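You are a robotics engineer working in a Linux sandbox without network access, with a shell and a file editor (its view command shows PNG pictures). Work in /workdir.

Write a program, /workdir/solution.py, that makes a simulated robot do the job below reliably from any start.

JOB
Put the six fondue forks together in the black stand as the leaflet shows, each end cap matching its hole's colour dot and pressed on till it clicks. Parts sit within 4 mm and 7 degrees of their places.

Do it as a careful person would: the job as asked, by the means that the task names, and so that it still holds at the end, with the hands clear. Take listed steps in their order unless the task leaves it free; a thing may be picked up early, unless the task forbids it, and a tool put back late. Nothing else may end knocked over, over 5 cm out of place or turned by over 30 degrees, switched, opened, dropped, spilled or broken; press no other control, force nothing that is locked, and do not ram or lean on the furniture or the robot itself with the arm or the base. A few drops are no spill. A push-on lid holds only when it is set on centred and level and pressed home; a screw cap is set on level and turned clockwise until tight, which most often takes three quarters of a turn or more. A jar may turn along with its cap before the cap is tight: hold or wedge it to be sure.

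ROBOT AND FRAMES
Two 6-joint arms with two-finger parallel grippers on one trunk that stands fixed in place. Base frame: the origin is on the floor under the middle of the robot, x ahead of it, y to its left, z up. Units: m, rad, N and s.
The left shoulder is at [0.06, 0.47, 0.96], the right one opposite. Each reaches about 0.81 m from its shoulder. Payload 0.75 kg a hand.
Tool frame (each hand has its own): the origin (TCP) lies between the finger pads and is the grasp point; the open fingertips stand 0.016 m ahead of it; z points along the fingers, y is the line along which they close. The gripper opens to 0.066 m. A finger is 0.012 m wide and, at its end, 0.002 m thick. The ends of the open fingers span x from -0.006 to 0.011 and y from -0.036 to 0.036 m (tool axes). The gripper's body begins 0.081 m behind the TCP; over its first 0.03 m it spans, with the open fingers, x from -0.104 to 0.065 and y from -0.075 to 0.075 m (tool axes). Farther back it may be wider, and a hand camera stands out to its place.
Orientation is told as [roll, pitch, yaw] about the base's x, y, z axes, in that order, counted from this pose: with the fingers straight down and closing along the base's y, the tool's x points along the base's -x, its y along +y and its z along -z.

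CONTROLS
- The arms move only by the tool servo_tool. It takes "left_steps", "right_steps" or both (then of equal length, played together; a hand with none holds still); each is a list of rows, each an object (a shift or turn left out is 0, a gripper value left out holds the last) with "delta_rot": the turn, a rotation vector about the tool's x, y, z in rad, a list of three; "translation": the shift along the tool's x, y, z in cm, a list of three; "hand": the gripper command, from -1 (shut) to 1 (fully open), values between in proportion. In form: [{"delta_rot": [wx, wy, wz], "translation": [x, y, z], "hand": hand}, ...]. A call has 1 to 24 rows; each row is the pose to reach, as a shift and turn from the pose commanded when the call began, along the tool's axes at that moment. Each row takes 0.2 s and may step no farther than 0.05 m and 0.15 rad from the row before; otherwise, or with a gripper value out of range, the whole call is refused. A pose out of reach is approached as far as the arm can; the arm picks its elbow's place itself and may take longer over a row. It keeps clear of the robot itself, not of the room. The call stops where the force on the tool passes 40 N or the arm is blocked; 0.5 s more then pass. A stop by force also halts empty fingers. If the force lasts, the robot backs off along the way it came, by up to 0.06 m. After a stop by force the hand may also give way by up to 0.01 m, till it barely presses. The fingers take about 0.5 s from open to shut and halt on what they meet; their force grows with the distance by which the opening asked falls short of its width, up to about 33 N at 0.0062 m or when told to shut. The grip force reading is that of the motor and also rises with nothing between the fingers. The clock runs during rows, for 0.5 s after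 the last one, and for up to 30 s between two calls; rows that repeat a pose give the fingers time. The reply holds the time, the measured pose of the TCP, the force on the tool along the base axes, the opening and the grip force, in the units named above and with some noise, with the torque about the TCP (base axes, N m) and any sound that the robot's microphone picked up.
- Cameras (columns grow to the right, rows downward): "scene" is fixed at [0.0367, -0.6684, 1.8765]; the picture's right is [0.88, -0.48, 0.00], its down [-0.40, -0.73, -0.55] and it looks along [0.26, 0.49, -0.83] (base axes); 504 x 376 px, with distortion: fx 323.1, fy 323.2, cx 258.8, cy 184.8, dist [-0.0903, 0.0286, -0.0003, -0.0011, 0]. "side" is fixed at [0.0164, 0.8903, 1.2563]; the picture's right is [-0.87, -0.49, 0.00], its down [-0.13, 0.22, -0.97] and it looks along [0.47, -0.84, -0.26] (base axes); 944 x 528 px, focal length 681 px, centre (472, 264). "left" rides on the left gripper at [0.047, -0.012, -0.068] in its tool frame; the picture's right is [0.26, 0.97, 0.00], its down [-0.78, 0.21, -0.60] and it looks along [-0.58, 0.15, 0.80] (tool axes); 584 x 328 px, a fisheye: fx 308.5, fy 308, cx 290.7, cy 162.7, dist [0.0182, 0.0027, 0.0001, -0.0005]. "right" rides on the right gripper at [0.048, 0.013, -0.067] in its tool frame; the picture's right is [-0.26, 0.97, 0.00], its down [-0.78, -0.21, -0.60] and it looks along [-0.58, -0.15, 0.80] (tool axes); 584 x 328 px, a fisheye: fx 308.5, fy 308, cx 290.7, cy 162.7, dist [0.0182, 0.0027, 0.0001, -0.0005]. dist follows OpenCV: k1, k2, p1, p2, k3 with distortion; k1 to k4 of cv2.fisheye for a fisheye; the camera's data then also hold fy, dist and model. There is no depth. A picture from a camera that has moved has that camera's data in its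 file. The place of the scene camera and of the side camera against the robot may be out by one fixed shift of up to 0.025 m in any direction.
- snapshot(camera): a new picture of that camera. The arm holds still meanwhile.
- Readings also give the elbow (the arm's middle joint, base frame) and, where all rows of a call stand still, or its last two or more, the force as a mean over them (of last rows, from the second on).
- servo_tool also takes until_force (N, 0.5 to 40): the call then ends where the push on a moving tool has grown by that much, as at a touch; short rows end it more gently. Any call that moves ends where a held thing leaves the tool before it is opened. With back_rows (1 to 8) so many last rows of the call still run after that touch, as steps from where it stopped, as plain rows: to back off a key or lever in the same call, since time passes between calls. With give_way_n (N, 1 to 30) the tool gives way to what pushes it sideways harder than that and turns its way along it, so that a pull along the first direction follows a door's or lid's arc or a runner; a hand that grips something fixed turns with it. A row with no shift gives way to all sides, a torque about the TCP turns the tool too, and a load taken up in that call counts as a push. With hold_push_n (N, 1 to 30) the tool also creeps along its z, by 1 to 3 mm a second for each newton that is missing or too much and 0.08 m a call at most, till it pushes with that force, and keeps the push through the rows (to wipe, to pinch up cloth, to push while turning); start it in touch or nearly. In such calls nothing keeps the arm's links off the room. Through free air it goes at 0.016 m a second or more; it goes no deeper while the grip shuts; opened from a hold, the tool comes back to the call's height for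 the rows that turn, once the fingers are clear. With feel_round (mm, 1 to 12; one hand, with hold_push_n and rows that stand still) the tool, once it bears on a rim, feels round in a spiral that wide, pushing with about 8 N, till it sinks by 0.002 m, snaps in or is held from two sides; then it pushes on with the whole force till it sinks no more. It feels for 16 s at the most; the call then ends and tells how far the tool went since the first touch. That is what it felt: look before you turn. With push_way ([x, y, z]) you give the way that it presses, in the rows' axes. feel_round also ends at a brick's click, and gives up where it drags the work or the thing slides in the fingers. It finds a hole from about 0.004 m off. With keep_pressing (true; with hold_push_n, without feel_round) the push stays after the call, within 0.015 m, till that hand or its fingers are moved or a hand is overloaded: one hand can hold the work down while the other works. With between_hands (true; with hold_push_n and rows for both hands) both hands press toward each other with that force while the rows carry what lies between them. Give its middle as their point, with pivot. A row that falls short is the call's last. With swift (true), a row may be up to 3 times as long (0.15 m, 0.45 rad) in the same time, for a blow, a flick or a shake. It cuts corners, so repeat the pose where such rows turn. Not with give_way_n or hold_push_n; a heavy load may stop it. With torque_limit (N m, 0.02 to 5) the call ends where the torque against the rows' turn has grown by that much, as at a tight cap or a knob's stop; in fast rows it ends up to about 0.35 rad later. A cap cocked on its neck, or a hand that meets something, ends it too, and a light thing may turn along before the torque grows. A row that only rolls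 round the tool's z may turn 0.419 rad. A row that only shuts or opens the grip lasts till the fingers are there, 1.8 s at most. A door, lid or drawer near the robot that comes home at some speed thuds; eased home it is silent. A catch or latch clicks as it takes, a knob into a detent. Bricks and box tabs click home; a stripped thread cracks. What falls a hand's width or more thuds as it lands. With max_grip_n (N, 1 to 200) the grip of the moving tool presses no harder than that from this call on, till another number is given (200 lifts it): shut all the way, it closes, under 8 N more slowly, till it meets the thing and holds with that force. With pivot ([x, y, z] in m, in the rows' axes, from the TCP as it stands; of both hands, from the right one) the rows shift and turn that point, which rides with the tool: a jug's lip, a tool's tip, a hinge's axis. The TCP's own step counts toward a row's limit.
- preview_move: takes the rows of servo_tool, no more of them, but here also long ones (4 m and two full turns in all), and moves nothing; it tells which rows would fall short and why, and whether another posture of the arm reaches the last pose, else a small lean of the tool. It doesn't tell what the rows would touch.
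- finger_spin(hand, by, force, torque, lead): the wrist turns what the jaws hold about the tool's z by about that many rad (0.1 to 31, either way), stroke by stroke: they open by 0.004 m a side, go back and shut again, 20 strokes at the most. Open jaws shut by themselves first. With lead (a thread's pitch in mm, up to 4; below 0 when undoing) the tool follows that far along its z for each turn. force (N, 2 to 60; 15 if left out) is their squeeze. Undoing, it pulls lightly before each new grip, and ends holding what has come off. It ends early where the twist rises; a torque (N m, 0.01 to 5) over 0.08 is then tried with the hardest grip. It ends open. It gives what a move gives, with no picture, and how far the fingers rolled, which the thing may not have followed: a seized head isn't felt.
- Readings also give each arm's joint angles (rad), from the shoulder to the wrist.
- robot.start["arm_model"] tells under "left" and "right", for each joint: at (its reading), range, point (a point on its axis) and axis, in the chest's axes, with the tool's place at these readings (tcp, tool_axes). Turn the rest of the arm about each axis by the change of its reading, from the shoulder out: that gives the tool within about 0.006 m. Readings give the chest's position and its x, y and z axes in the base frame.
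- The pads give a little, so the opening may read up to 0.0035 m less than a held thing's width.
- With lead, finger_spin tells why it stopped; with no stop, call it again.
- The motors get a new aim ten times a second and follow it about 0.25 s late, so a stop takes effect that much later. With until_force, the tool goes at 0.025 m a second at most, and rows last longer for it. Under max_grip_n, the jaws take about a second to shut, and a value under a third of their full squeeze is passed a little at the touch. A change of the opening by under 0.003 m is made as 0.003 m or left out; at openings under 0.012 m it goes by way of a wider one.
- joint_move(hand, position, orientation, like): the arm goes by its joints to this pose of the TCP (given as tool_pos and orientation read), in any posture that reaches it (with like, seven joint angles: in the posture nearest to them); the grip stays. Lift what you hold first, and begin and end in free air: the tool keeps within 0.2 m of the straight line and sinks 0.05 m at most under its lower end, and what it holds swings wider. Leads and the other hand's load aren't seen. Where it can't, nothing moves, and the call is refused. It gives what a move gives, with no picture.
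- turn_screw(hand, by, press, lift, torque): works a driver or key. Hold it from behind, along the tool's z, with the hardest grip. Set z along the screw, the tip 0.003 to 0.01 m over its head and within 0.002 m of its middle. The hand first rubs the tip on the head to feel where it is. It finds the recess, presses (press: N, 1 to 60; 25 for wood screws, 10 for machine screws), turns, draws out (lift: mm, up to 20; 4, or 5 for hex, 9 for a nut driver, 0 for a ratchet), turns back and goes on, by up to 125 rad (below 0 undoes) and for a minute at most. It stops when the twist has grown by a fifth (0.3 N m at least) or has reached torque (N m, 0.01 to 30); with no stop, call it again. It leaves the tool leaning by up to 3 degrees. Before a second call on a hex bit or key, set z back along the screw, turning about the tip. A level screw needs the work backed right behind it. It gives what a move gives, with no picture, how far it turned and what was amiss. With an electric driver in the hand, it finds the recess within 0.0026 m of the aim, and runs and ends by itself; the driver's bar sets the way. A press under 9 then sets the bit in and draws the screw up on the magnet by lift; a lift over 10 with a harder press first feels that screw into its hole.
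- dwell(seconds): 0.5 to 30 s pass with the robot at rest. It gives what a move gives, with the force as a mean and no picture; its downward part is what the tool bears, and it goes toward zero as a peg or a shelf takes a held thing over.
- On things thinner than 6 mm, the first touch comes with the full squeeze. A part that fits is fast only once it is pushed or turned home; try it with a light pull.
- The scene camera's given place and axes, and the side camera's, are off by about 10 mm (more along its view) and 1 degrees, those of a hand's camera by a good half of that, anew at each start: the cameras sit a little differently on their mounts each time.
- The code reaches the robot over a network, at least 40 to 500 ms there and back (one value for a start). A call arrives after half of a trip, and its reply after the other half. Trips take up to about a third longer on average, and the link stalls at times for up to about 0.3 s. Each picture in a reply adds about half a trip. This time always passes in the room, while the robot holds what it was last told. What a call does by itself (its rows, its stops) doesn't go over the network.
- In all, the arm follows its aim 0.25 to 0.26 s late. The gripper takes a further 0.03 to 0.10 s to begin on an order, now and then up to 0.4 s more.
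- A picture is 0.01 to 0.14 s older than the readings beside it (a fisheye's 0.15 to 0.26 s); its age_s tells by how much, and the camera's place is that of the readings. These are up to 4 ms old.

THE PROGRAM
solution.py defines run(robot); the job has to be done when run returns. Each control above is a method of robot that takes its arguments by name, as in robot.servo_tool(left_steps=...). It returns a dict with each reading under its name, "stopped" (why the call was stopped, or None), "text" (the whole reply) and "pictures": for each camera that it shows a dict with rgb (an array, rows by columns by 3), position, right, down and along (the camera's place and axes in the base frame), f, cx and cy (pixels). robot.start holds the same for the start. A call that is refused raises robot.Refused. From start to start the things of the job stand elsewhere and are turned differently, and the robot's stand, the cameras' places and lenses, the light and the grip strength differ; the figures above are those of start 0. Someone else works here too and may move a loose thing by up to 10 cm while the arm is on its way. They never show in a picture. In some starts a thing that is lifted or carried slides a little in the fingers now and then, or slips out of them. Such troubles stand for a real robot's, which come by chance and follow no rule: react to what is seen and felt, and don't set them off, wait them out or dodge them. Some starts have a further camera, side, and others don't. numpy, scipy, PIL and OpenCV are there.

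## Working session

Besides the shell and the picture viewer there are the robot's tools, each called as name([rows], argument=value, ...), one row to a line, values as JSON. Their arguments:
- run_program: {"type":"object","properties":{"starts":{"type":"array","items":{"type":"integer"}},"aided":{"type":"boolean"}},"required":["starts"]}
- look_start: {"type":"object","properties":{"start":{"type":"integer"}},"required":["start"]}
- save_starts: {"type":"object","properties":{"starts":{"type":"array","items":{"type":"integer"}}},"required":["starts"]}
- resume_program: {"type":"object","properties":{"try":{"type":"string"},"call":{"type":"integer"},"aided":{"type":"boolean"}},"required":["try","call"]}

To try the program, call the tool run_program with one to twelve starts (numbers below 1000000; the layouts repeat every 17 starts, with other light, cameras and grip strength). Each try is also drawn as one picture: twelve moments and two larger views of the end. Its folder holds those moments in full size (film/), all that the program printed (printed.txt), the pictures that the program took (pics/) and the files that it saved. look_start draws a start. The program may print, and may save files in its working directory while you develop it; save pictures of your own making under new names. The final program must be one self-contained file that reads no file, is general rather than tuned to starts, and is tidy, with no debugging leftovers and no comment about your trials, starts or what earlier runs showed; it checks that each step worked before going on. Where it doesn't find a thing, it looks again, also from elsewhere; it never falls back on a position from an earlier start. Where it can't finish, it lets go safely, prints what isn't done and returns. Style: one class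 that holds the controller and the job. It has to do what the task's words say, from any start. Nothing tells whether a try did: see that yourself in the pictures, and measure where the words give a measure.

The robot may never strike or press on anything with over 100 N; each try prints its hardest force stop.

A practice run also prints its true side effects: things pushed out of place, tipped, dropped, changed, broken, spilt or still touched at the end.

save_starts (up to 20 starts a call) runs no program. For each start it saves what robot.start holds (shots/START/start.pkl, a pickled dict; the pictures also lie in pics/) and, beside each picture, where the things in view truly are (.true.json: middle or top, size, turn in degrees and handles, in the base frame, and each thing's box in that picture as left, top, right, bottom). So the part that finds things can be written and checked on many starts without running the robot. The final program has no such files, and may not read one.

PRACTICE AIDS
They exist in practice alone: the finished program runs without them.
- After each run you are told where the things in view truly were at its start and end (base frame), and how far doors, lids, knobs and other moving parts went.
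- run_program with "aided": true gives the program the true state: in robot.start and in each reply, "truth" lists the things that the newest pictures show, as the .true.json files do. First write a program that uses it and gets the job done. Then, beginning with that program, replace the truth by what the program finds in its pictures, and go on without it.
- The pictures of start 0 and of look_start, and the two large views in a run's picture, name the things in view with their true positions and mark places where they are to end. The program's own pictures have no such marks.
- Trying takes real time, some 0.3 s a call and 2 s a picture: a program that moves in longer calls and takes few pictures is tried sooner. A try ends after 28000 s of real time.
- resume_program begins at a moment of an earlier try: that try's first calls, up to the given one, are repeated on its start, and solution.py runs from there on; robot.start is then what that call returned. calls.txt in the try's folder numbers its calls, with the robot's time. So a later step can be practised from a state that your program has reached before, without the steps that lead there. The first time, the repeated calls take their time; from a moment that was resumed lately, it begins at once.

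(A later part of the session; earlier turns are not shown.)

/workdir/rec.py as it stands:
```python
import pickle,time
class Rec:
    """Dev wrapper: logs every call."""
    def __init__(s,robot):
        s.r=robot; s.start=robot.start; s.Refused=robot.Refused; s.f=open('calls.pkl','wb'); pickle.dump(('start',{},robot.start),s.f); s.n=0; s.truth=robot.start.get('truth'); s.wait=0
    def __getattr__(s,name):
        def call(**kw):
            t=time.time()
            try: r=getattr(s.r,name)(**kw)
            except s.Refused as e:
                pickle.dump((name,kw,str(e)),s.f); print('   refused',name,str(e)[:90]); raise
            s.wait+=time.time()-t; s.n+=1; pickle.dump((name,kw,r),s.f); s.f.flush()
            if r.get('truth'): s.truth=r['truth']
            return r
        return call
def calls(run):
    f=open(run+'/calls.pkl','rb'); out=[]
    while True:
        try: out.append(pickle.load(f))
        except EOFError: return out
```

run_program(starts=[13,6,2,7,5,8], aided=true)

```text
start 13: the program ran to its end; ended at 1420 s after 708 calls; force stops 0; side effects: none; picture: runs/014_start13/film.png
truly, at the start (base frame, m): fork stand middle [0.505, -0.11, 0.97], turned -90.0 degrees; fork stem middle [0.387, -0.364, 1.023], turned -76.0 degrees; fork handle middle [0.397, 0.015, 0.953], turned -90.0 degrees; fork stem middle [0.428, -0.354, 1.023], turned -76.0 degrees; fork handle middle [0.397, -0.027, 0.953], turned -90.0 degrees; fork stem middle [0.397, -0.403, 1.023], turned -76.0 degrees; fork handle middle [0.397, -0.069, 0.953], turned -90.0 degrees; fork stem middle [0.438, -0.393, 1.023], turned -76.0 degrees; fork handle middle [0.397, -0.111, 0.953], turned -90.0 degrees; fork stem middle [0.407, -0.442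, 1.023], turned -76.0 degrees; fork handle middle [0.397, -0.153, 0.953], turned -90.0 degrees; fork stem middle [0.448, -0.432, 1.023], turned -76.0 degrees; fork handle middle [0.397, -0.195, 0.953], turned -90.0 degrees; end cap middle [0.355, -0.146, 0.92], turned -128.0 degrees; end cap middle [0.327, -0.227, 0.907], turned 125.0 degrees; end cap middle [0.323, 0.02, 0.908], turned -66.0 degrees
truly, at the end (base frame, m): fork stand middle [0.505, -0.11, 0.97], turned -90.0 degrees; fork stem middle [0.505, -0.005, 1.033], turned -18.0 degrees; fork handle middle [0.505, -0.215, 1.093], turned -84.0 degrees; fork stem middle [0.505, -0.131, 1.033], turned -26.0 degrees; fork handle middle [0.506, -0.172, 1.093], turned -87.0 degrees; fork stem middle [0.505, -0.047, 1.033], turned -8.0 degrees; fork handle middle [0.506, -0.131, 1.093], turned -89.0 degrees; fork stem middle [0.505, -0.173, 1.033], turned -30.0 degrees; fork handle middle [0.505, -0.089, 1.093], turned -84.0 degrees; fork stem middle [0.505, -0.089, 1.033], turned -24.0 degrees; fork handle middle [0.506, -0.047, 1.093], turned -71.0 degrees; fork stem middle [0.505, -0.215, 1.033], turned -25.0 degrees; fork handle middle [0.505, -0.006, 1.093], turned -45.0 degrees; end cap middle [0.505, -0.005, 1.143], turned -71.0 degrees; end cap middle [0.505, -0.047, 1.143], turned -82.0 degrees; end cap middle [0.505, -0.089, 1.143], turned -43.0 degrees
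Trying again: a cap is not where it was.
All six forks are together and every cap has clicked.
[58 c708 1733s/1878s]

start 6: the program ran to its end; ended at 1538 s after 706 calls; force stops 0; side effects: none; picture: runs/014_start6/film.png
truly, at the start (base frame, m): fork stand middle [0.574, 0.159, 0.97], turned -91.0 degrees; fork stem middle [0.402, -0.069, 1.023], turned -104.0 degrees; fork handle middle [0.445, 0.281, 0.953], turned -92.0 degrees; fork stem middle [0.443, -0.079, 1.023], turned -104.0 degrees; fork handle middle [0.443, 0.239, 0.953], turned -92.0 degrees; fork stem middle [0.393, -0.108, 1.023], turned -104.0 degrees; fork handle middle [0.442, 0.197, 0.953], turned -92.0 degrees; fork stem middle [0.433, -0.118, 1.023], turned -104.0 degrees; fork handle middle [0.44, 0.155, 0.953], turned -92.0 degrees; fork stem middle [0.383, -0.146, 1.023], turned -104.0 degrees; fork handle middle [0.439, 0.113, 0.953], turned -92.0 degrees; fork stem middle [0.424, -0.157, 1.023], turned -104.0 degrees; fork handle middle [0.438, 0.071, 0.953], turned -92.0 degrees; end cap middle [0.395, 0.157, 0.92], turned -92.0 degrees; end cap middle [0.56, -0.046, 0.908], turned 134.0 degrees; end cap middle [0.362, 0.339, 0.908], turned -44.0 degrees
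truly, at the end (base frame, m): fork stand middle [0.574, 0.159, 0.97], turned -91.0 degrees; fork stem middle [0.573, 0.054, 1.033], turned -23.0 degrees; fork handle middle [0.575, 0.221, 1.093], turned -90.0 degrees; fork stem middle [0.575, 0.263, 1.033], turned -27.0 degrees; fork handle middle [0.575, 0.18, 1.093], turned -96.0 degrees; fork stem middle [0.573, 0.095, 1.033], turned -29.0 degrees; fork handle middle [0.574, 0.139, 1.093], turned -89.0 degrees; fork stem middle [0.574, 0.18, 1.033], turned -74.0 degrees; fork handle middle [0.575, 0.263, 1.093], turned -85.0 degrees; fork stem middle [0.574, 0.138, 1.033], turned -81.0 degrees; fork handle middle [0.573, 0.095, 1.093], turned -95.0 degrees; fork stem middle [0.575, 0.221, 1.033], turned -54.0 degrees; fork handle middle [0.573, 0.053, 1.093], turned -99.0 degrees; end cap middle [0.575, 0.263, 1.143], turned -104.0 degrees; end cap middle [0.56, -0.046, 0.908], turned 134.0 degrees; end cap middle [0.574, 0.18, 1.143], turned -81.0 degrees
Trying again: the right arm finds no clear way.
Trying again: the right arm finds no clear way.
Trying again: the right arm finds no clear way.
Trying again: the right arm finds no clear way.
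Trying again: the right arm finds no clear way.
Trying again: the right arm finds no clear way.
Trying again: the right arm finds no clear way.
Trying again: the right arm finds no clear way.
Not finished: the right arm finds no clear way.
Fork 2 lacks its cap.
[56 c706 1790s/2034s]

start 2: the program ran to its end; ended at 1647 s after 817 calls; force stops 0; side effects: none; picture: runs/014_start2/film.png
truly, at the start (base frame, m): fork stand middle [0.555, 0.14, 0.97], turned -90.0 degrees; fork stem middle [0.444, -0.059, 1.023], turned -93.0 degrees; fork handle middle [0.425, 0.255, 0.953], turned -92.0 degrees; fork stem middle [0.486, -0.062, 1.023], turned -93.0 degrees; fork handle middle [0.424, 0.213, 0.953], turned -92.0 degrees; fork stem middle [0.442, -0.099, 1.023], turned -93.0 degrees; fork handle middle [0.423, 0.171, 0.953], turned -92.0 degrees; fork stem middle [0.484, -0.101, 1.023], turned -93.0 degrees; fork handle middle [0.422, 0.129, 0.953], turned -92.0 degrees; fork stem middle [0.44, -0.139, 1.023], turned -93.0 degrees; fork handle middle [0.42, 0.087, 0.953], turned -92.0 degrees; fork stem middle [0.482, -0.141, 1.023], turned -93.0 degrees; fork handle middle [0.419, 0.045, 0.953], turned -92.0 degrees; end cap middle [0.495, 0.132, 0.908], turned -119.0 degrees; end cap middle [0.373, 0.046, 0.92], turned -92.0 degrees; end cap middle [0.408, 0.31, 0.908], turned 180.0 degrees
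truly, at the end (base frame, m): fork stand middle [0.555, 0.14, 0.97], turned -90.0 degrees; fork stem middle [0.555, 0.077, 1.033], turned -18.0 degrees; fork handle middle [0.555, 0.034, 1.093], turned -51.0 degrees; fork stem middle [0.555, 0.161, 1.033], turned -86.0 degrees; fork handle middle [0.554, 0.077, 1.093], turned -32.0 degrees; fork stem middle [0.555, 0.119, 1.033], turned -85.0 degrees; fork handle middle [0.556, 0.119, 1.093], turned -34.0 degrees; fork stem middle [0.555, 0.245, 1.033], turned -30.0 degrees; fork handle middle [0.556, 0.162, 1.093], turned -12.0 degrees; fork stem middle [0.555, 0.203, 1.033], turned -61.0 degrees; fork handle middle [0.556, 0.203, 1.093], turned -12.0 degrees; fork stem middle [0.555, 0.035, 1.033], turned -35.0 degrees; fork handle middle [0.556, 0.245, 1.093], turned -31.0 degrees; end cap middle [0.495, 0.132, 0.908], turned -119.0 degrees; end cap middle [0.372, 0.045, 0.92], turned -92.0 degrees; end cap middle [0.408, 0.31, 0.908], turned 180.0 degrees
Trying again: a cap does not click.
Trying again: a cap does not click.
Trying again: a cap does not click.
Trying again: a cap does not click.
Trying again: a cap does not click.
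Trying again: a cap does not click.
Trying again: a cap does not click.
Trying again: a cap does not click.
Not finished: a cap does not click.
Fork 1 lacks its cap.
Fork 2 lacks its cap.
Fork 3 lacks its cap.
Fork 4 lacks its cap.
Fork 5 lacks its click.
Fork 6 lacks its cap.
[65 c817 1992s/2128s]

start 7: the program ran to its end; ended at 1517 s after 611 calls; force stops 0; side effects: none; picture: runs/014_start7/film.png
truly, at the start (base frame, m): fork stand middle [0.505, 0.09, 0.97], turned -90.0 degrees; fork stem middle [0.396, -0.125, 1.023], turned -88.0 degrees; fork handle middle [0.38, 0.199, 0.953], turned -88.0 degrees; fork stem middle [0.438, -0.123, 1.023], turned -88.0 degrees; fork handle middle [0.382, 0.157, 0.953], turned -88.0 degrees; fork stem middle [0.397, -0.165, 1.023], turned -88.0 degrees; fork handle middle [0.384, 0.115, 0.953], turned -88.0 degrees; fork stem middle [0.439, -0.163, 1.023], turned -88.0 degrees; fork handle middle [0.386, 0.073, 0.953], turned -88.0 degrees; fork stem middle [0.399, -0.205, 1.023], turned -88.0 degrees; fork handle middle [0.387, 0.031, 0.953], turned -88.0 degrees; fork stem middle [0.441, -0.203, 1.023], turned -88.0 degrees; fork handle middle [0.389, -0.011, 0.953], turned -88.0 degrees; end cap middle [0.34, 0.071, 0.92], turned -88.0 degrees; end cap middle [0.499, -0.088, 0.908], turned 171.0 degrees; end cap middle [0.329, 0.231, 0.908], turned -133.0 degrees
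truly, at the end (base frame, m): fork stand middle [0.505, 0.09, 0.97], turned -90.0 degrees; fork stem middle [0.505, -0.015, 1.033], turned -27.0 degrees; fork handle middle [0.505, 0.027, 1.093], turned -85.0 degrees; fork stem middle [0.505, 0.153, 1.033], turned -53.0 degrees; fork handle middle [0.368, 0.061, 0.919], turned -87.0 degrees; fork stem middle [0.505, 0.111, 1.033], turned -46.0 degrees; fork handle middle [0.506, 0.069, 1.093], turned -88.0 degrees; fork stem middle [0.505, 0.069, 1.033], turned -53.0 degrees; fork handle middle [0.506, 0.112, 1.093], turned -98.0 degrees; fork stem middle [0.505, 0.027, 1.033], turned -52.0 degrees; fork handle middle [0.505, 0.195, 1.093], turned 4.0 degrees; fork stem middle [0.505, 0.195, 1.033], turned -34.0 degrees; fork handle middle [0.506, 0.154, 1.093], turned -13.0 degrees; end cap middle [0.499, -0.088, 0.908], turned 171.0 degrees; end cap middle [0.329, 0.232, 0.908], turned -133.0 degrees; end cap middle [0.36, -0.004, 0.92], turned 106.0 degrees
Trying again: a handle did not stay in its place.
Trying again: no handle can be brought to its place.
Trying again: no handle can be brought to its place.
Trying again: no handle can be brought to its place.
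Trying again: no handle can be brought to its place.
Trying again: no handle can be brought to its place.
Trying again: no handle can be brought to its place.
Trying again: no handle can be brought to its place.
Not finished: no handle can be brought to its place.
Fork 1 lacks its cap.
Fork 2 lacks its cap.
Fork 3 lacks its cap.
Fork 4 lacks its cap.
Fork 5 lacks its cap.
Fork 6 lacks its handle, cap.
[49 c611 1667s/1899s]

start 5: the program ran to its end; ended at 1661 s after 701 calls; force stops 0; side effects: none; picture: runs/014_start5/film.png
truly, at the start (base frame, m): fork stand middle [0.514, 0.019, 0.97], turned -94.0 degrees; fork stem middle [0.363, -0.183, 1.023], turned -89.0 degrees; fork handle middle [0.384, 0.108, 0.953], turned -90.0 degrees; fork stem middle [0.405, -0.183, 1.023], turned -89.0 degrees; fork handle middle [0.385, 0.066, 0.953], turned -90.0 degrees; fork stem middle [0.363, -0.223, 1.023], turned -89.0 degrees; fork handle middle [0.385, 0.024, 0.953], turned -90.0 degrees; fork stem middle [0.405, -0.223, 1.023], turned -89.0 degrees; fork handle middle [0.385, -0.018, 0.953], turned -90.0 degrees; fork stem middle [0.363, -0.263, 1.023], turned -89.0 degrees; fork handle middle [0.385, -0.06, 0.953], turned -90.0 degrees; fork stem middle [0.405, -0.263, 1.023], turned -89.0 degrees; fork handle middle [0.386, -0.102, 0.953], turned -90.0 degrees; end cap middle [0.436, 0.0, 0.908], turned -106.0 degrees; end cap middle [0.292, -0.114, 0.908], turned -122.0 degrees; end cap middle [0.342, 0.207, 0.908], turned 106.0 degrees
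truly, at the end (base frame, m): fork stand middle [0.514, 0.019, 0.97], turned -94.0 degrees; fork stem middle [0.522, 0.124, 1.033], turned -22.0 degrees; fork handle middle [0.522, 0.124, 1.093], turned -71.0 degrees; fork stem middle [0.511, -0.044, 1.033], turned -53.0 degrees; fork handle middle [0.514, -0.002, 1.093], turned -89.0 degrees; fork stem middle [0.516, 0.04, 1.033], turned -42.0 degrees; fork handle middle [0.517, 0.04, 1.093], turned -85.0 degrees; fork stem middle [0.508, -0.085, 1.033], turned -59.0 degrees; fork handle middle [0.519, 0.082, 1.093], turned -36.0 degrees; fork stem middle [0.519, 0.082, 1.033], turned -37.0 degrees; fork handle middle [0.511, -0.044, 1.093], turned -57.0 degrees; fork stem middle [0.513, -0.002, 1.033], turned -57.0 degrees; fork handle middle [0.509, -0.086, 1.093], turned -61.0 degrees; end cap middle [0.522, 0.124, 1.143], turned -69.0 degrees; end cap middle [0.519, 0.082, 1.143], turned -116.0 degrees; end cap middle [0.516, 0.04, 1.143], turned 30.0 degrees
All six forks are together and every cap has clicked.
[57 c701 2009s/2160s]

start 8: the program ran to its end; ended at 492 s after 181 calls; force stops 0; side effects: ff stem0 is still touched; picture: runs/014_start8/film.png
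truly, at the start (base frame, m): fork stand middle [0.512, 0.166, 0.97], turned -96.0 degrees; fork stem middle [0.432, -0.065, 1.023], turned -74.0 degrees; fork handle middle [0.397, 0.265, 0.953], turned -90.0 degrees; fork stem middle [0.473, -0.054, 1.023], turned -74.0 degrees; fork handle middle [0.397, 0.223, 0.953], turned -90.0 degrees; fork stem middle [0.443, -0.103, 1.023], turned -74.0 degrees; fork handle middle [0.397, 0.181, 0.953], turned -90.0 degrees; fork stem middle [0.483, -0.092, 1.023], turned -74.0 degrees; fork handle middle [0.397, 0.139, 0.953], turned -90.0 degrees; fork stem middle [0.454, -0.142, 1.023], turned -74.0 degrees; fork handle middle [0.397, 0.097, 0.953], turned -90.0 degrees; fork stem middle [0.494, -0.131, 1.023], turned -74.0 degrees; fork handle middle [0.397, 0.055, 0.953], turned -90.0 degrees; end cap middle [0.435, 0.149, 0.908], turned -125.0 degrees; end cap middle [0.3, 0.073, 0.908], turned 67.0 degrees; end cap middle [0.341, 0.302, 0.908], turned 10.0 degrees
truly, at the end (base frame, m): fork stand middle [0.512, 0.166, 0.97], turned -96.0 degrees; fork stem middle [0.432, -0.065, 1.024], turned -74.0 degrees; fork handle middle [0.397, 0.265, 0.953], turned -90.0 degrees; fork stem middle [0.472, -0.053, 1.023], turned -75.0 degrees; fork handle middle [0.397, 0.223, 0.953], turned -90.0 degrees; fork stem middle [0.443, -0.103, 1.023], turned -74.0 degrees; fork handle middle [0.397, 0.181, 0.953], turned -90.0 degrees; fork stem middle [0.483, -0.092, 1.023], turned -74.0 degrees; fork handle middle [0.397, 0.139, 0.953], turned -90.0 degrees; fork stem middle [0.454, -0.142, 1.023], turned -74.0 degrees; fork handle middle [0.397, 0.097, 0.953], turned -90.0 degrees; fork stem middle [0.494, -0.13,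 1.023], turned -74.0 degrees; fork handle middle [0.397, 0.055, 0.953], turned -90.0 degrees; end cap middle [0.435, 0.149, 0.908], turned -125.0 degrees; end cap middle [0.3, 0.073, 0.908], turned 67.0 degrees; end cap middle [0.341, 0.302, 0.908], turned 10.0 degrees
Trying again: a stem is not in the hand.
Trying again: a stem is not in the hand.
Trying again: a stem is not in the hand.
Trying again: a stem is not in the hand.
Trying again: a stem is not in the hand.
py", line 56, in identify
    sheet('%03d_find.jpg'%s.k,[overlay(views[-1],r,s.things,2)],1); return r
                               ~~~~~~~^^^^^^^^^^^^^^^^^^^^^^^^
  File "/workdir/dvtools.py", line 5, in overlay
    seen=J.trace(view,things,blockers); rgb=view.rgb; o=np.zeros(2)
  File "/workdir/job.py", line 392, in trace
    points, tangents, shown = (np.concatenate(column) for column in zip(*outlines))
    ^^^^^^^^^^^^^^^^^^^^^^^
ValueError: not enough values to unpack (expected 3, got 0)

[14 c181 488s/622s]
```

```bash
cd /workdir && ls && wc -l src/*.py devjob.py && ls runs | tail -20 && cat src/g_work.py
```

```text
G.pkl
G1.0.pkl
G1.6.pkl
__pycache__
an1.py
an2.py
an3.py
an4.py
an5.py
dev.py
devjob.py
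dv.py
dvtools.py
ed.py
f1.py
f2.py
f3.py
f4.py
f5.py
f6.py
f7.py
fit0.py
geo.py
job.py
ld.py
mont.py
pics
rec.py
runs
shots
solution.py
src
start0
t.jpg
t1.py
t2.py
t3.py
t4.py
t5.py
t6.py
t7.py
t8.py
t9.py
t_list.py
v
  131 src/a_geometry.py
  180 src/b_shapes.py
  266 src/c_vision.py
  236 src/d_motion.py
  155 src/e_looking.py
  251 src/f_survey.py
  340 src/g_work.py
   90 devjob.py
 1649 total
010_start1
010_start2
010_start3
011_start0
011_start4
012_start0
012_start2
012_start4
013_start0
013_start13
013_start3
013_start6
013_start7
013_start9
014_start13
014_start2
014_start5
014_start6
014_start7
014_start8

    # ------------------------------------------------------------ planning

    def seat(self, kind, hole):
        """Where a part of this kind ends in a hole's fork."""
        if kind == "stem":
            return self.stand.pose @ frame(STAND_HOLES[hole] * MM)
        return self.forks[hole][0].pose @ frame(PARTS[kind].seat * Z)

    def ease(self, hand, kind, pose, rise, part=None):
        """For each grasp of a part at a pose: above zero if the hand can come, grip, rise
        and leave, and the higher the more room and reach it has to spare."""
        tools = pose @ grasps(kind)
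        spare = np.ones(tools.shape[:2])
        for back, up in ((0, 0), (0, rise), (STAND_OFF, 0), (STAND_OFF / 2, 0), (0, rise / 2), (0, rise / 5)):
            good = spare > 0
            joints = joints_for(hand, frame(up * Z) @ tools[good] @ frame(-back * Z))
            value = self.joint_margin(hand, joints) / 0.2
            room = self.room(hand, joints[value > 0], PARTS[kind].width + FINGER_PLAY, [part], loaded=False)
            value[value > 0] = np.minimum(value[value > 0], (room - MM) / (7 * MM))
            spare[good] = np.minimum(spare[good], value)
        spare[-len(TILTS):] *= 0.25
        neighbours = (np.roll(spare, 1, 1).clip(0) + np.roll(spare, -1, 1).clip(0)) / 2
        return np.where(spare > 0, 0.9 * spare + 0.1 * neighbours, 0)

    def eases(self, kind, pose, rise, part=None):
        return {hand: self.ease(hand, kind, pose, rise, part) for hand in HANDS}

    @staticmethod
    def moves(part, goal, taking, putting):
        """For each hand that can, its easiest way to bring a part to a goal (a hole or a pose)."""
        for hand in HANDS:
            first, second, poses = taking[hand], putting[hand], grasps(part.kind)
            both = np.minimum(first.max(1), second.max(1))
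            both += 0.05 * both * (first.mean(1) + second.mean(1))
            row = both.argmax()
            if both[row] > 0:
                yield Record(ease=both[row], hand=hand, part=part, origin=part.pose, goal=goal,
                             take=poses[row, first[row].argmax()], put=poses[row, second[row].argmax()])

    def detours(self, parts, hole, taking, putting):
        """First moves of two, for a hole to which no hand brings a part with ease. A stem comes
        from another hole; a handle or cap is stood on the board, to be taken anew."""
        kind, lift = parts[0].kind, PARTS[parts[0].kind].lift
        if kind == "stem":
            for fork in self.forks:
                if fork and not hasattr(fork[0], "relayed"):
                    yield from self.moves(fork[0], hole, self.eases(kind, fork[0].pose, lift, fork[0]), putting)
            return
        stops, room = self.ground(carry(self.board.pose, np.r_[BOARD_SPOTS, BOARD_SPOTS * (1, -0.7, 1)] * MM))
        for stop in frame(stops[room > 19 * MM]):
            there = self.eases(kind, stop, lift)
            onward = max((move.ease for move in self.moves(parts[0], hole, there, putting)), default=0)
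            for part in parts if onward else ():
                for move in self.moves(part, stop, taking[part.name], there):
                    move.ease = 0.7 * min(move.ease, onward) + 0.001 * onward
                    yield move

    def plan(self, kind):
        """The next move for a kind of part; the hole that is hardest to reach comes first."""
        spec, loose = PARTS[kind], self.loose(kind)
        low = any(middle_of(part)[2] < COUNTER_TOP + 35 * MM for part in loose)
        self.unexplored.shape = KITCHEN if low else CAP_LEVEL
        taking = {part.name: self.eases(kind, part.pose, spec.lift, part) for part in loose}
        putting = {hole: self.eases(kind, self.seat(kind, hole), spec.depth + HOVER, *self.forks[hole][-1:])
                   for hole in self.open_holes(kind)}
        for hole in sorted(putting, key=lambda hole: sum(ease.sum() for ease in putting[hole].values())):
            parts = [part for part in loose if getattr(part, "hole", hole) == hole]
            moves = [move for part in parts for move in self.moves(part, hole, taking[part.name], putting[hole])]
            if all(move.ease < 0.15 for move in moves):
                moves += self.detours(parts, hole, taking, putting[hole])
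            if moves:
                return max(moves, key=lambda move: move.ease)
        raise RuntimeError(f"no {kind} can be brought to its place")

    # ------------------------------------------------------------ taking a part

    def spot(self, hand, part, shift):
        """Corrects a resting part's pose by a close view. Gives its pose as the hand's
        readings place it, or None if it is not there."""
        view = self.snap(hand)
        before, near = view.pose, [thing for thing in self.landmarks() if thing is not part]
        freedoms = [freedom([view], view.pose, 1.5, 0.2), self.resting(part, shift)]
        search([view], near, freedoms[:1], self.things, self.rng, 500)
        search([view], [part], freedoms[1:], self.things, self.rng, 500)
        fit([view], near + [part], freedoms, self.things)
        part.quality = agreement([view], [part], self.things)
        if part.quality < 0.35 or part.kind == "cap" and self.hole_for([view], part) not in (part.hole, None):
            return None
        return before @ inv(view.pose) @ part.pose

    def approach(self, hand, part, grasp):
        """Brings the open hand before a part; gives the part's pose as spot does."""
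        self.park(OTHER[hand])
        self.set_opening(hand, PARTS[part.kind].width + FINGER_PLAY)
        stand_off = part.pose @ grasp @ frame(-STAND_OFF * Z)
        self.travel(hand, joints_for(hand, stand_off))
        self.settle(hand, stand_off, PAD, 2.5 * MM)
        pose = self.spot(hand, part, 3)
        if pose is None:
            self.lose(part)
            raise RuntimeError(f"a {part.kind} is not where it was")
        return pose

    def holds(self, hand):
        return self.opening(hand) > max(0.3 * MM, PARTS[self.arms[hand].held.kind].width - 5 * MM)

    def take(self, move):
        """Grips a part and lifts it clear."""
        hand, part, arm = move.hand, move.part, self.arms[move.hand]
        tool = self.approach(hand, part, move.take) @ move.take
        self.glide(hand, tool, 10 * MM)
        self.settle(hand, tool, PAD, 0.8 * MM)
        self.jump(hand, self.aim_for(hand, self.joints(hand), 0))
        self.set_opening(hand, 0)
        for fork in self.forks:
            if part in fork:
                fork.remove(part)
                part.relayed = True
        arm.held, arm.in_hand, self.move = part, inv(move.take), move
        if self.holds(hand):
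            self.glide(hand, frame(PARTS[part.kind].lift * Z) @ self.tool(hand), 8 * MM)

    def release(self, hand):
        """Eases off, lets go and draws the fingers back."""
        arm, part = self.arms[hand], self.arms[hand].held
        self.steer(hand, [self.aim_for(hand, self.joints(hand), 0)], 6 * MM, rest=1)
        arm.held = self.move = None
        self.set_opening(hand, PARTS[part.kind].width + FINGER_PLAY)
        self.glide(hand, self.tool(hand) @ frame(-STAND_OFF * Z), 10 * MM)

    def set_down(self, hand, pose, grasp):
        """Rests the held part at a pose."""
        part, tool = self.arms[hand].held, self.over_seat(hand, pose @ grasp, pose, 0)
        above = frame(PARTS[part.kind].lift * Z) @ tool
        self.travel(hand, joints_for(hand, above))
        self.settle(hand, above, PAD, MM)
        self.glide(hand, frame(-2 * MM * Z) @ tool, 4 * MM)
        self.release(hand)
        part.pose = pose

    # ------------------------------------------------------------ fitting a part

    def over_seat(self, hand, tool, seat, height):
        """The tool pose nearest to the given one with the held part in line above its seat."""
        part = tool @ self.arms[hand].in_hand
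        return about(place(part), swing(part[:3, 2], seat[:3, 2]), carry(seat, height * Z) - place(part)) @ tool

    def watch(self, hand, hole):
        """Two views of the held part and its place, from the other hand and well apart."""
        part = self.arms[hand].held
        kind, seat = PARTS[part.kind], self.seat(part.kind, hole)
        mouth = carry(seat, (kind.depth + kind.end) * Z)
        targets = np.array([mouth - 15 * MM * Z * (part.kind != "stem") + 2 * MM * Z,
                            carry(part.pose, kind.end * Z), carry(part.pose, kind.middle / 2 * Z)])
        path = [joints_for(hand, self.over_seat(hand, self.tool(hand), seat, share * kind.depth))
                for share in (0, 0.5)]
        eyes, views = [carry(self.tool(hand), -0.1 * Z)], []

        def across(joints, candidates):
            rays = unit(candidates - mouth)
            apart = abs(np.cross(unit(rays * (1, 1, 0)), unit((eyes[-1] - mouth) * (1, 1, 0)))[:, 2])
            return apart - 2 * norm(candidates - mouth, axis=1) - abs(rays[:, 2] - 0.35)

        for _ in range(2):
            view = self.look(OTHER[hand], targets, (0.15, 0.36), across, path, [part] + self.forks[hole])
            if view:
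                views.append(view)
                eyes.append(place(view.pose))
        if not views:
            raise RuntimeError("the other hand cannot see the place")
        return views

    def measure(self, hand, hole, views):
        """Measures the held part against its place in the other hand's views and a view of its own."""
        arm, part, own = self.arms[hand], self.arms[hand].held, self.snap(hand)
        fork, group = self.forks[hole], [self.stand] + sum(self.forks, [])
        grip = self.tool(hand) @ frame(PAD)
        cameras = [freedom([view], view.pose, 1.5, 0.2) for view in views]
        for view, camera in zip(views, cameras):
            search([view], group, [camera], self.things, self.rng, 500)
        freedoms = [freedom([part], grip, (3, 0.7, 3), (1, 3, 1)), freedom([part, own], grip, 2, 0.3)]
        search(views + [own], [part], freedoms, self.things, self.rng, 3000)
        if fork:
            freedoms.append(freedom(fork, fork[0].pose, (0.4, 0.4, 0.2), (1, 1, 0)))
            search(views, fork, freedoms[-1:], self.things, self.rng, 500)
        fit(views + [own], group + [part], freedoms + cameras, self.things)
        arm.in_hand = inv(self.tool(hand)) @ part.pose
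        part.quality = agreement(views + [own], [part], self.things)
        return own

    def offset_from(self, hand, seat):
        """The held part's leading end, told from where it is when seated."""
        part = self.arms[hand].held
        end = PARTS[part.kind].end * Z
        return carry(inv(seat) @ part.pose, end) - end

    def lower(self, hand, seat, height, pace):
        """Lowers the held part along its seat's axis; gives the height at which it ends."""
        self.glide(hand, self.over_seat(hand, self.tool(hand), seat, height), pace)
        return self.offset_from(hand, seat)[2]

    def enter(self, hand, hole):
        """Brings the held part's end right over its place and lowers it; gives whether it went on."""
        arm, kind = self.arms[hand], PARTS[self.arms[hand].held.kind]
        seat = self.seat(arm.held.kind, hole)
        goal = self.over_seat(hand, self.tool(hand), seat, kind.depth + 4 * MM)
        self.glide(hand, goal, 5 * MM)
        self.settle(hand, goal, carry(arm.in_hand, kind.end * Z), kind.play)
        if self.lower(hand, seat, kind.depth - 10 * MM, 3 * MM) < kind.depth - kind.bite:
            return True
        self.lower(hand, seat, kind.depth + 10 * MM, 5 * MM)
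        return False

    def press(self, hand, point, target, forces):
        """Pushes a point of the tool down on a target, harder step by step, till something clicks
        or slides. The joints are aimed so that the push stays upright."""
        joints, start, aside = self.joints(hand), carry(self.tool(hand), point), ZERO
        give = levers(hand, joints, start) / JOINT_STIFFNESS[:, None]
        rest = self.aim_for(hand, joints, np.tanh(give @ -Z / 2e-4))
        for force in forces:
            where = carry(self.tool(hand), point)
            if self.clicked or where[2] < start[2] - 4 * MM:
                break
            aside = aside + 400 * (target - where) * (1, 1, 0)
            self.steer(hand, [rest + give @ (aside - force * Z)], 6 * MM, rest=2)

    def put(self, move):
        """Fits the held part into or onto its place."""
        hand, part, hole, kind = move.hand, move.part, move.goal, PARTS[move.part.kind]
        above = frame((kind.depth + HOVER) * Z) @ self.seat(part.kind, hole) @ move.put
        self.travel(hand, joints_for(hand, above))
        self.clicked = False
        for attempt in range(6):
            if attempt % 2 == 0:
                self.measure(hand, hole, self.watch(hand, hole))
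            if self.enter(hand, hole):
                break
        else:
            self.set_down(hand, move.origin, move.take)
            raise RuntimeError(f"a {part.kind} does not go onto its place")
        seat = self.seat(part.kind, hole)
        if part.kind == "cap":
            forces = np.arange(5, 0.65 * self.reading[hand + "_gripper_force"], 4)
            self.press(hand, place(self.arms[hand].in_hand), place(seat), forces)
            part.home = self.clicked
        else:
            self.lower(hand, seat, 25 * MM, 8 * MM)
            self.lower(hand, seat, -4 * MM, 4 * MM)
        self.release(hand)
        part.pose = seat
        if self.spot(hand, part, 1) is None:
            self.lose(part)
            raise RuntimeError(f"a {part.kind} did not stay in its place")
        part.pose = seat
        self.forks[hole].append(part)

    def push_home(self, cap):
        """Presses a cap that sits on its fork home with the shut fingertips."""
        eases = self.eases("cap", cap.pose, 2 * HOVER, cap)
        steep = np.tile(TILTS > 25 * DEG, len(PARTS["cap"].grips))[:, None]
        hand = max(HANDS, key=lambda hand: (eases[hand] * steep).sum())
        grasp = grasps("cap").reshape(-1, 4, 4)[(eases[hand] * steep).argmax()]
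        pose = self.approach(hand, cap, grasp)
        top, self.clicked = carry(pose, 16 * MM * Z), False
        tool = frame(top - carry(pose @ grasp, FINGERTIP)) @ pose @ grasp
        self.set_opening(hand, 0)
        self.glide(hand, frame(HOVER * Z) @ tool @ frame(-20 * MM * Z), 10 * MM)
        self.glide(hand, frame(6 * MM * Z) @ tool, 5 * MM)
        self.settle(hand, frame(6 * MM * Z) @ tool, FINGERTIP, 0.7 * MM)
        self.glide(hand, frame(-2 * MM * Z) @ tool, 3 * MM)
        self.press(hand, FINGERTIP, top, np.arange(6, 33, 4))
        self.steer(hand, [self.aim_for(hand, self.joints(hand), 0)], 6 * MM)
        self.glide(hand, frame(2 * HOVER * Z) @ tool, 8 * MM)
        cap.home = self.clicked
        if not cap.home:
            raise RuntimeError("a cap does not click")

    # ------------------------------------------------------------ the whole job

    def unclicked(self):
        return [fork[2] for fork in self.forks if len(fork) == 3 and not getattr(fork[2], "home", False)]

    def work_on(self, kind):
        """Does the next piece of work on one kind of part."""
        move = self.move
        if move and not self.holds(move.hand):
            self.release(move.hand)
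            self.lose(move.part)
            raise RuntimeError(f"a {kind} is not in the hand")
        if move and np.ndim(move.goal):
            self.set_down(move.hand, move.goal, move.put)
        elif move:
            self.put(move)
        elif self.unclicked():
            self.push_home(self.unclicked()[0])
        elif self.missing(kind):
            self.find_parts(kind)
        else:
            self.take(self.plan(kind))

    def assemble(self, kind):
        """Fits all parts of one kind, taking the work up again after a trouble."""
        troubles = 0
        while self.open_holes(kind) or self.unclicked():
            try:
                self.work_on(kind)
            except RuntimeError as trouble:
                troubles += 1
                if troubles > 8:
                    raise
                print(f"Trying again: {trouble}.")

    def clear_hands(self):
        """Puts back what is still held and draws both arms away."""
        try:
            if self.move and self.holds(self.move.hand):
                self.set_down(self.move.hand, self.move.origin, self.move.take)
            for hand in HANDS:
                self.park(hand)
        except RuntimeError as trouble:
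            print(f"The hands are not clear: {trouble}.")

    def run(self):
        try:
            self.survey()
            for kind in PARTS:
                self.assemble(kind)
            print("All six forks are together and every cap has clicked.")
        except RuntimeError as trouble:
            print(f"Not finished: {trouble}.")
            for number, fork in enumerate(self.forks, 1):
                lacking = list(PARTS)[len(fork):] or ["click"] * (fork[2] in self.unclicked())
                if lacking:
                    print(f"Fork {number} lacks its {', '.join(lacking)}.")
        self.clear_hands()


def run(robot):
    ForkJob(robot).run()
```

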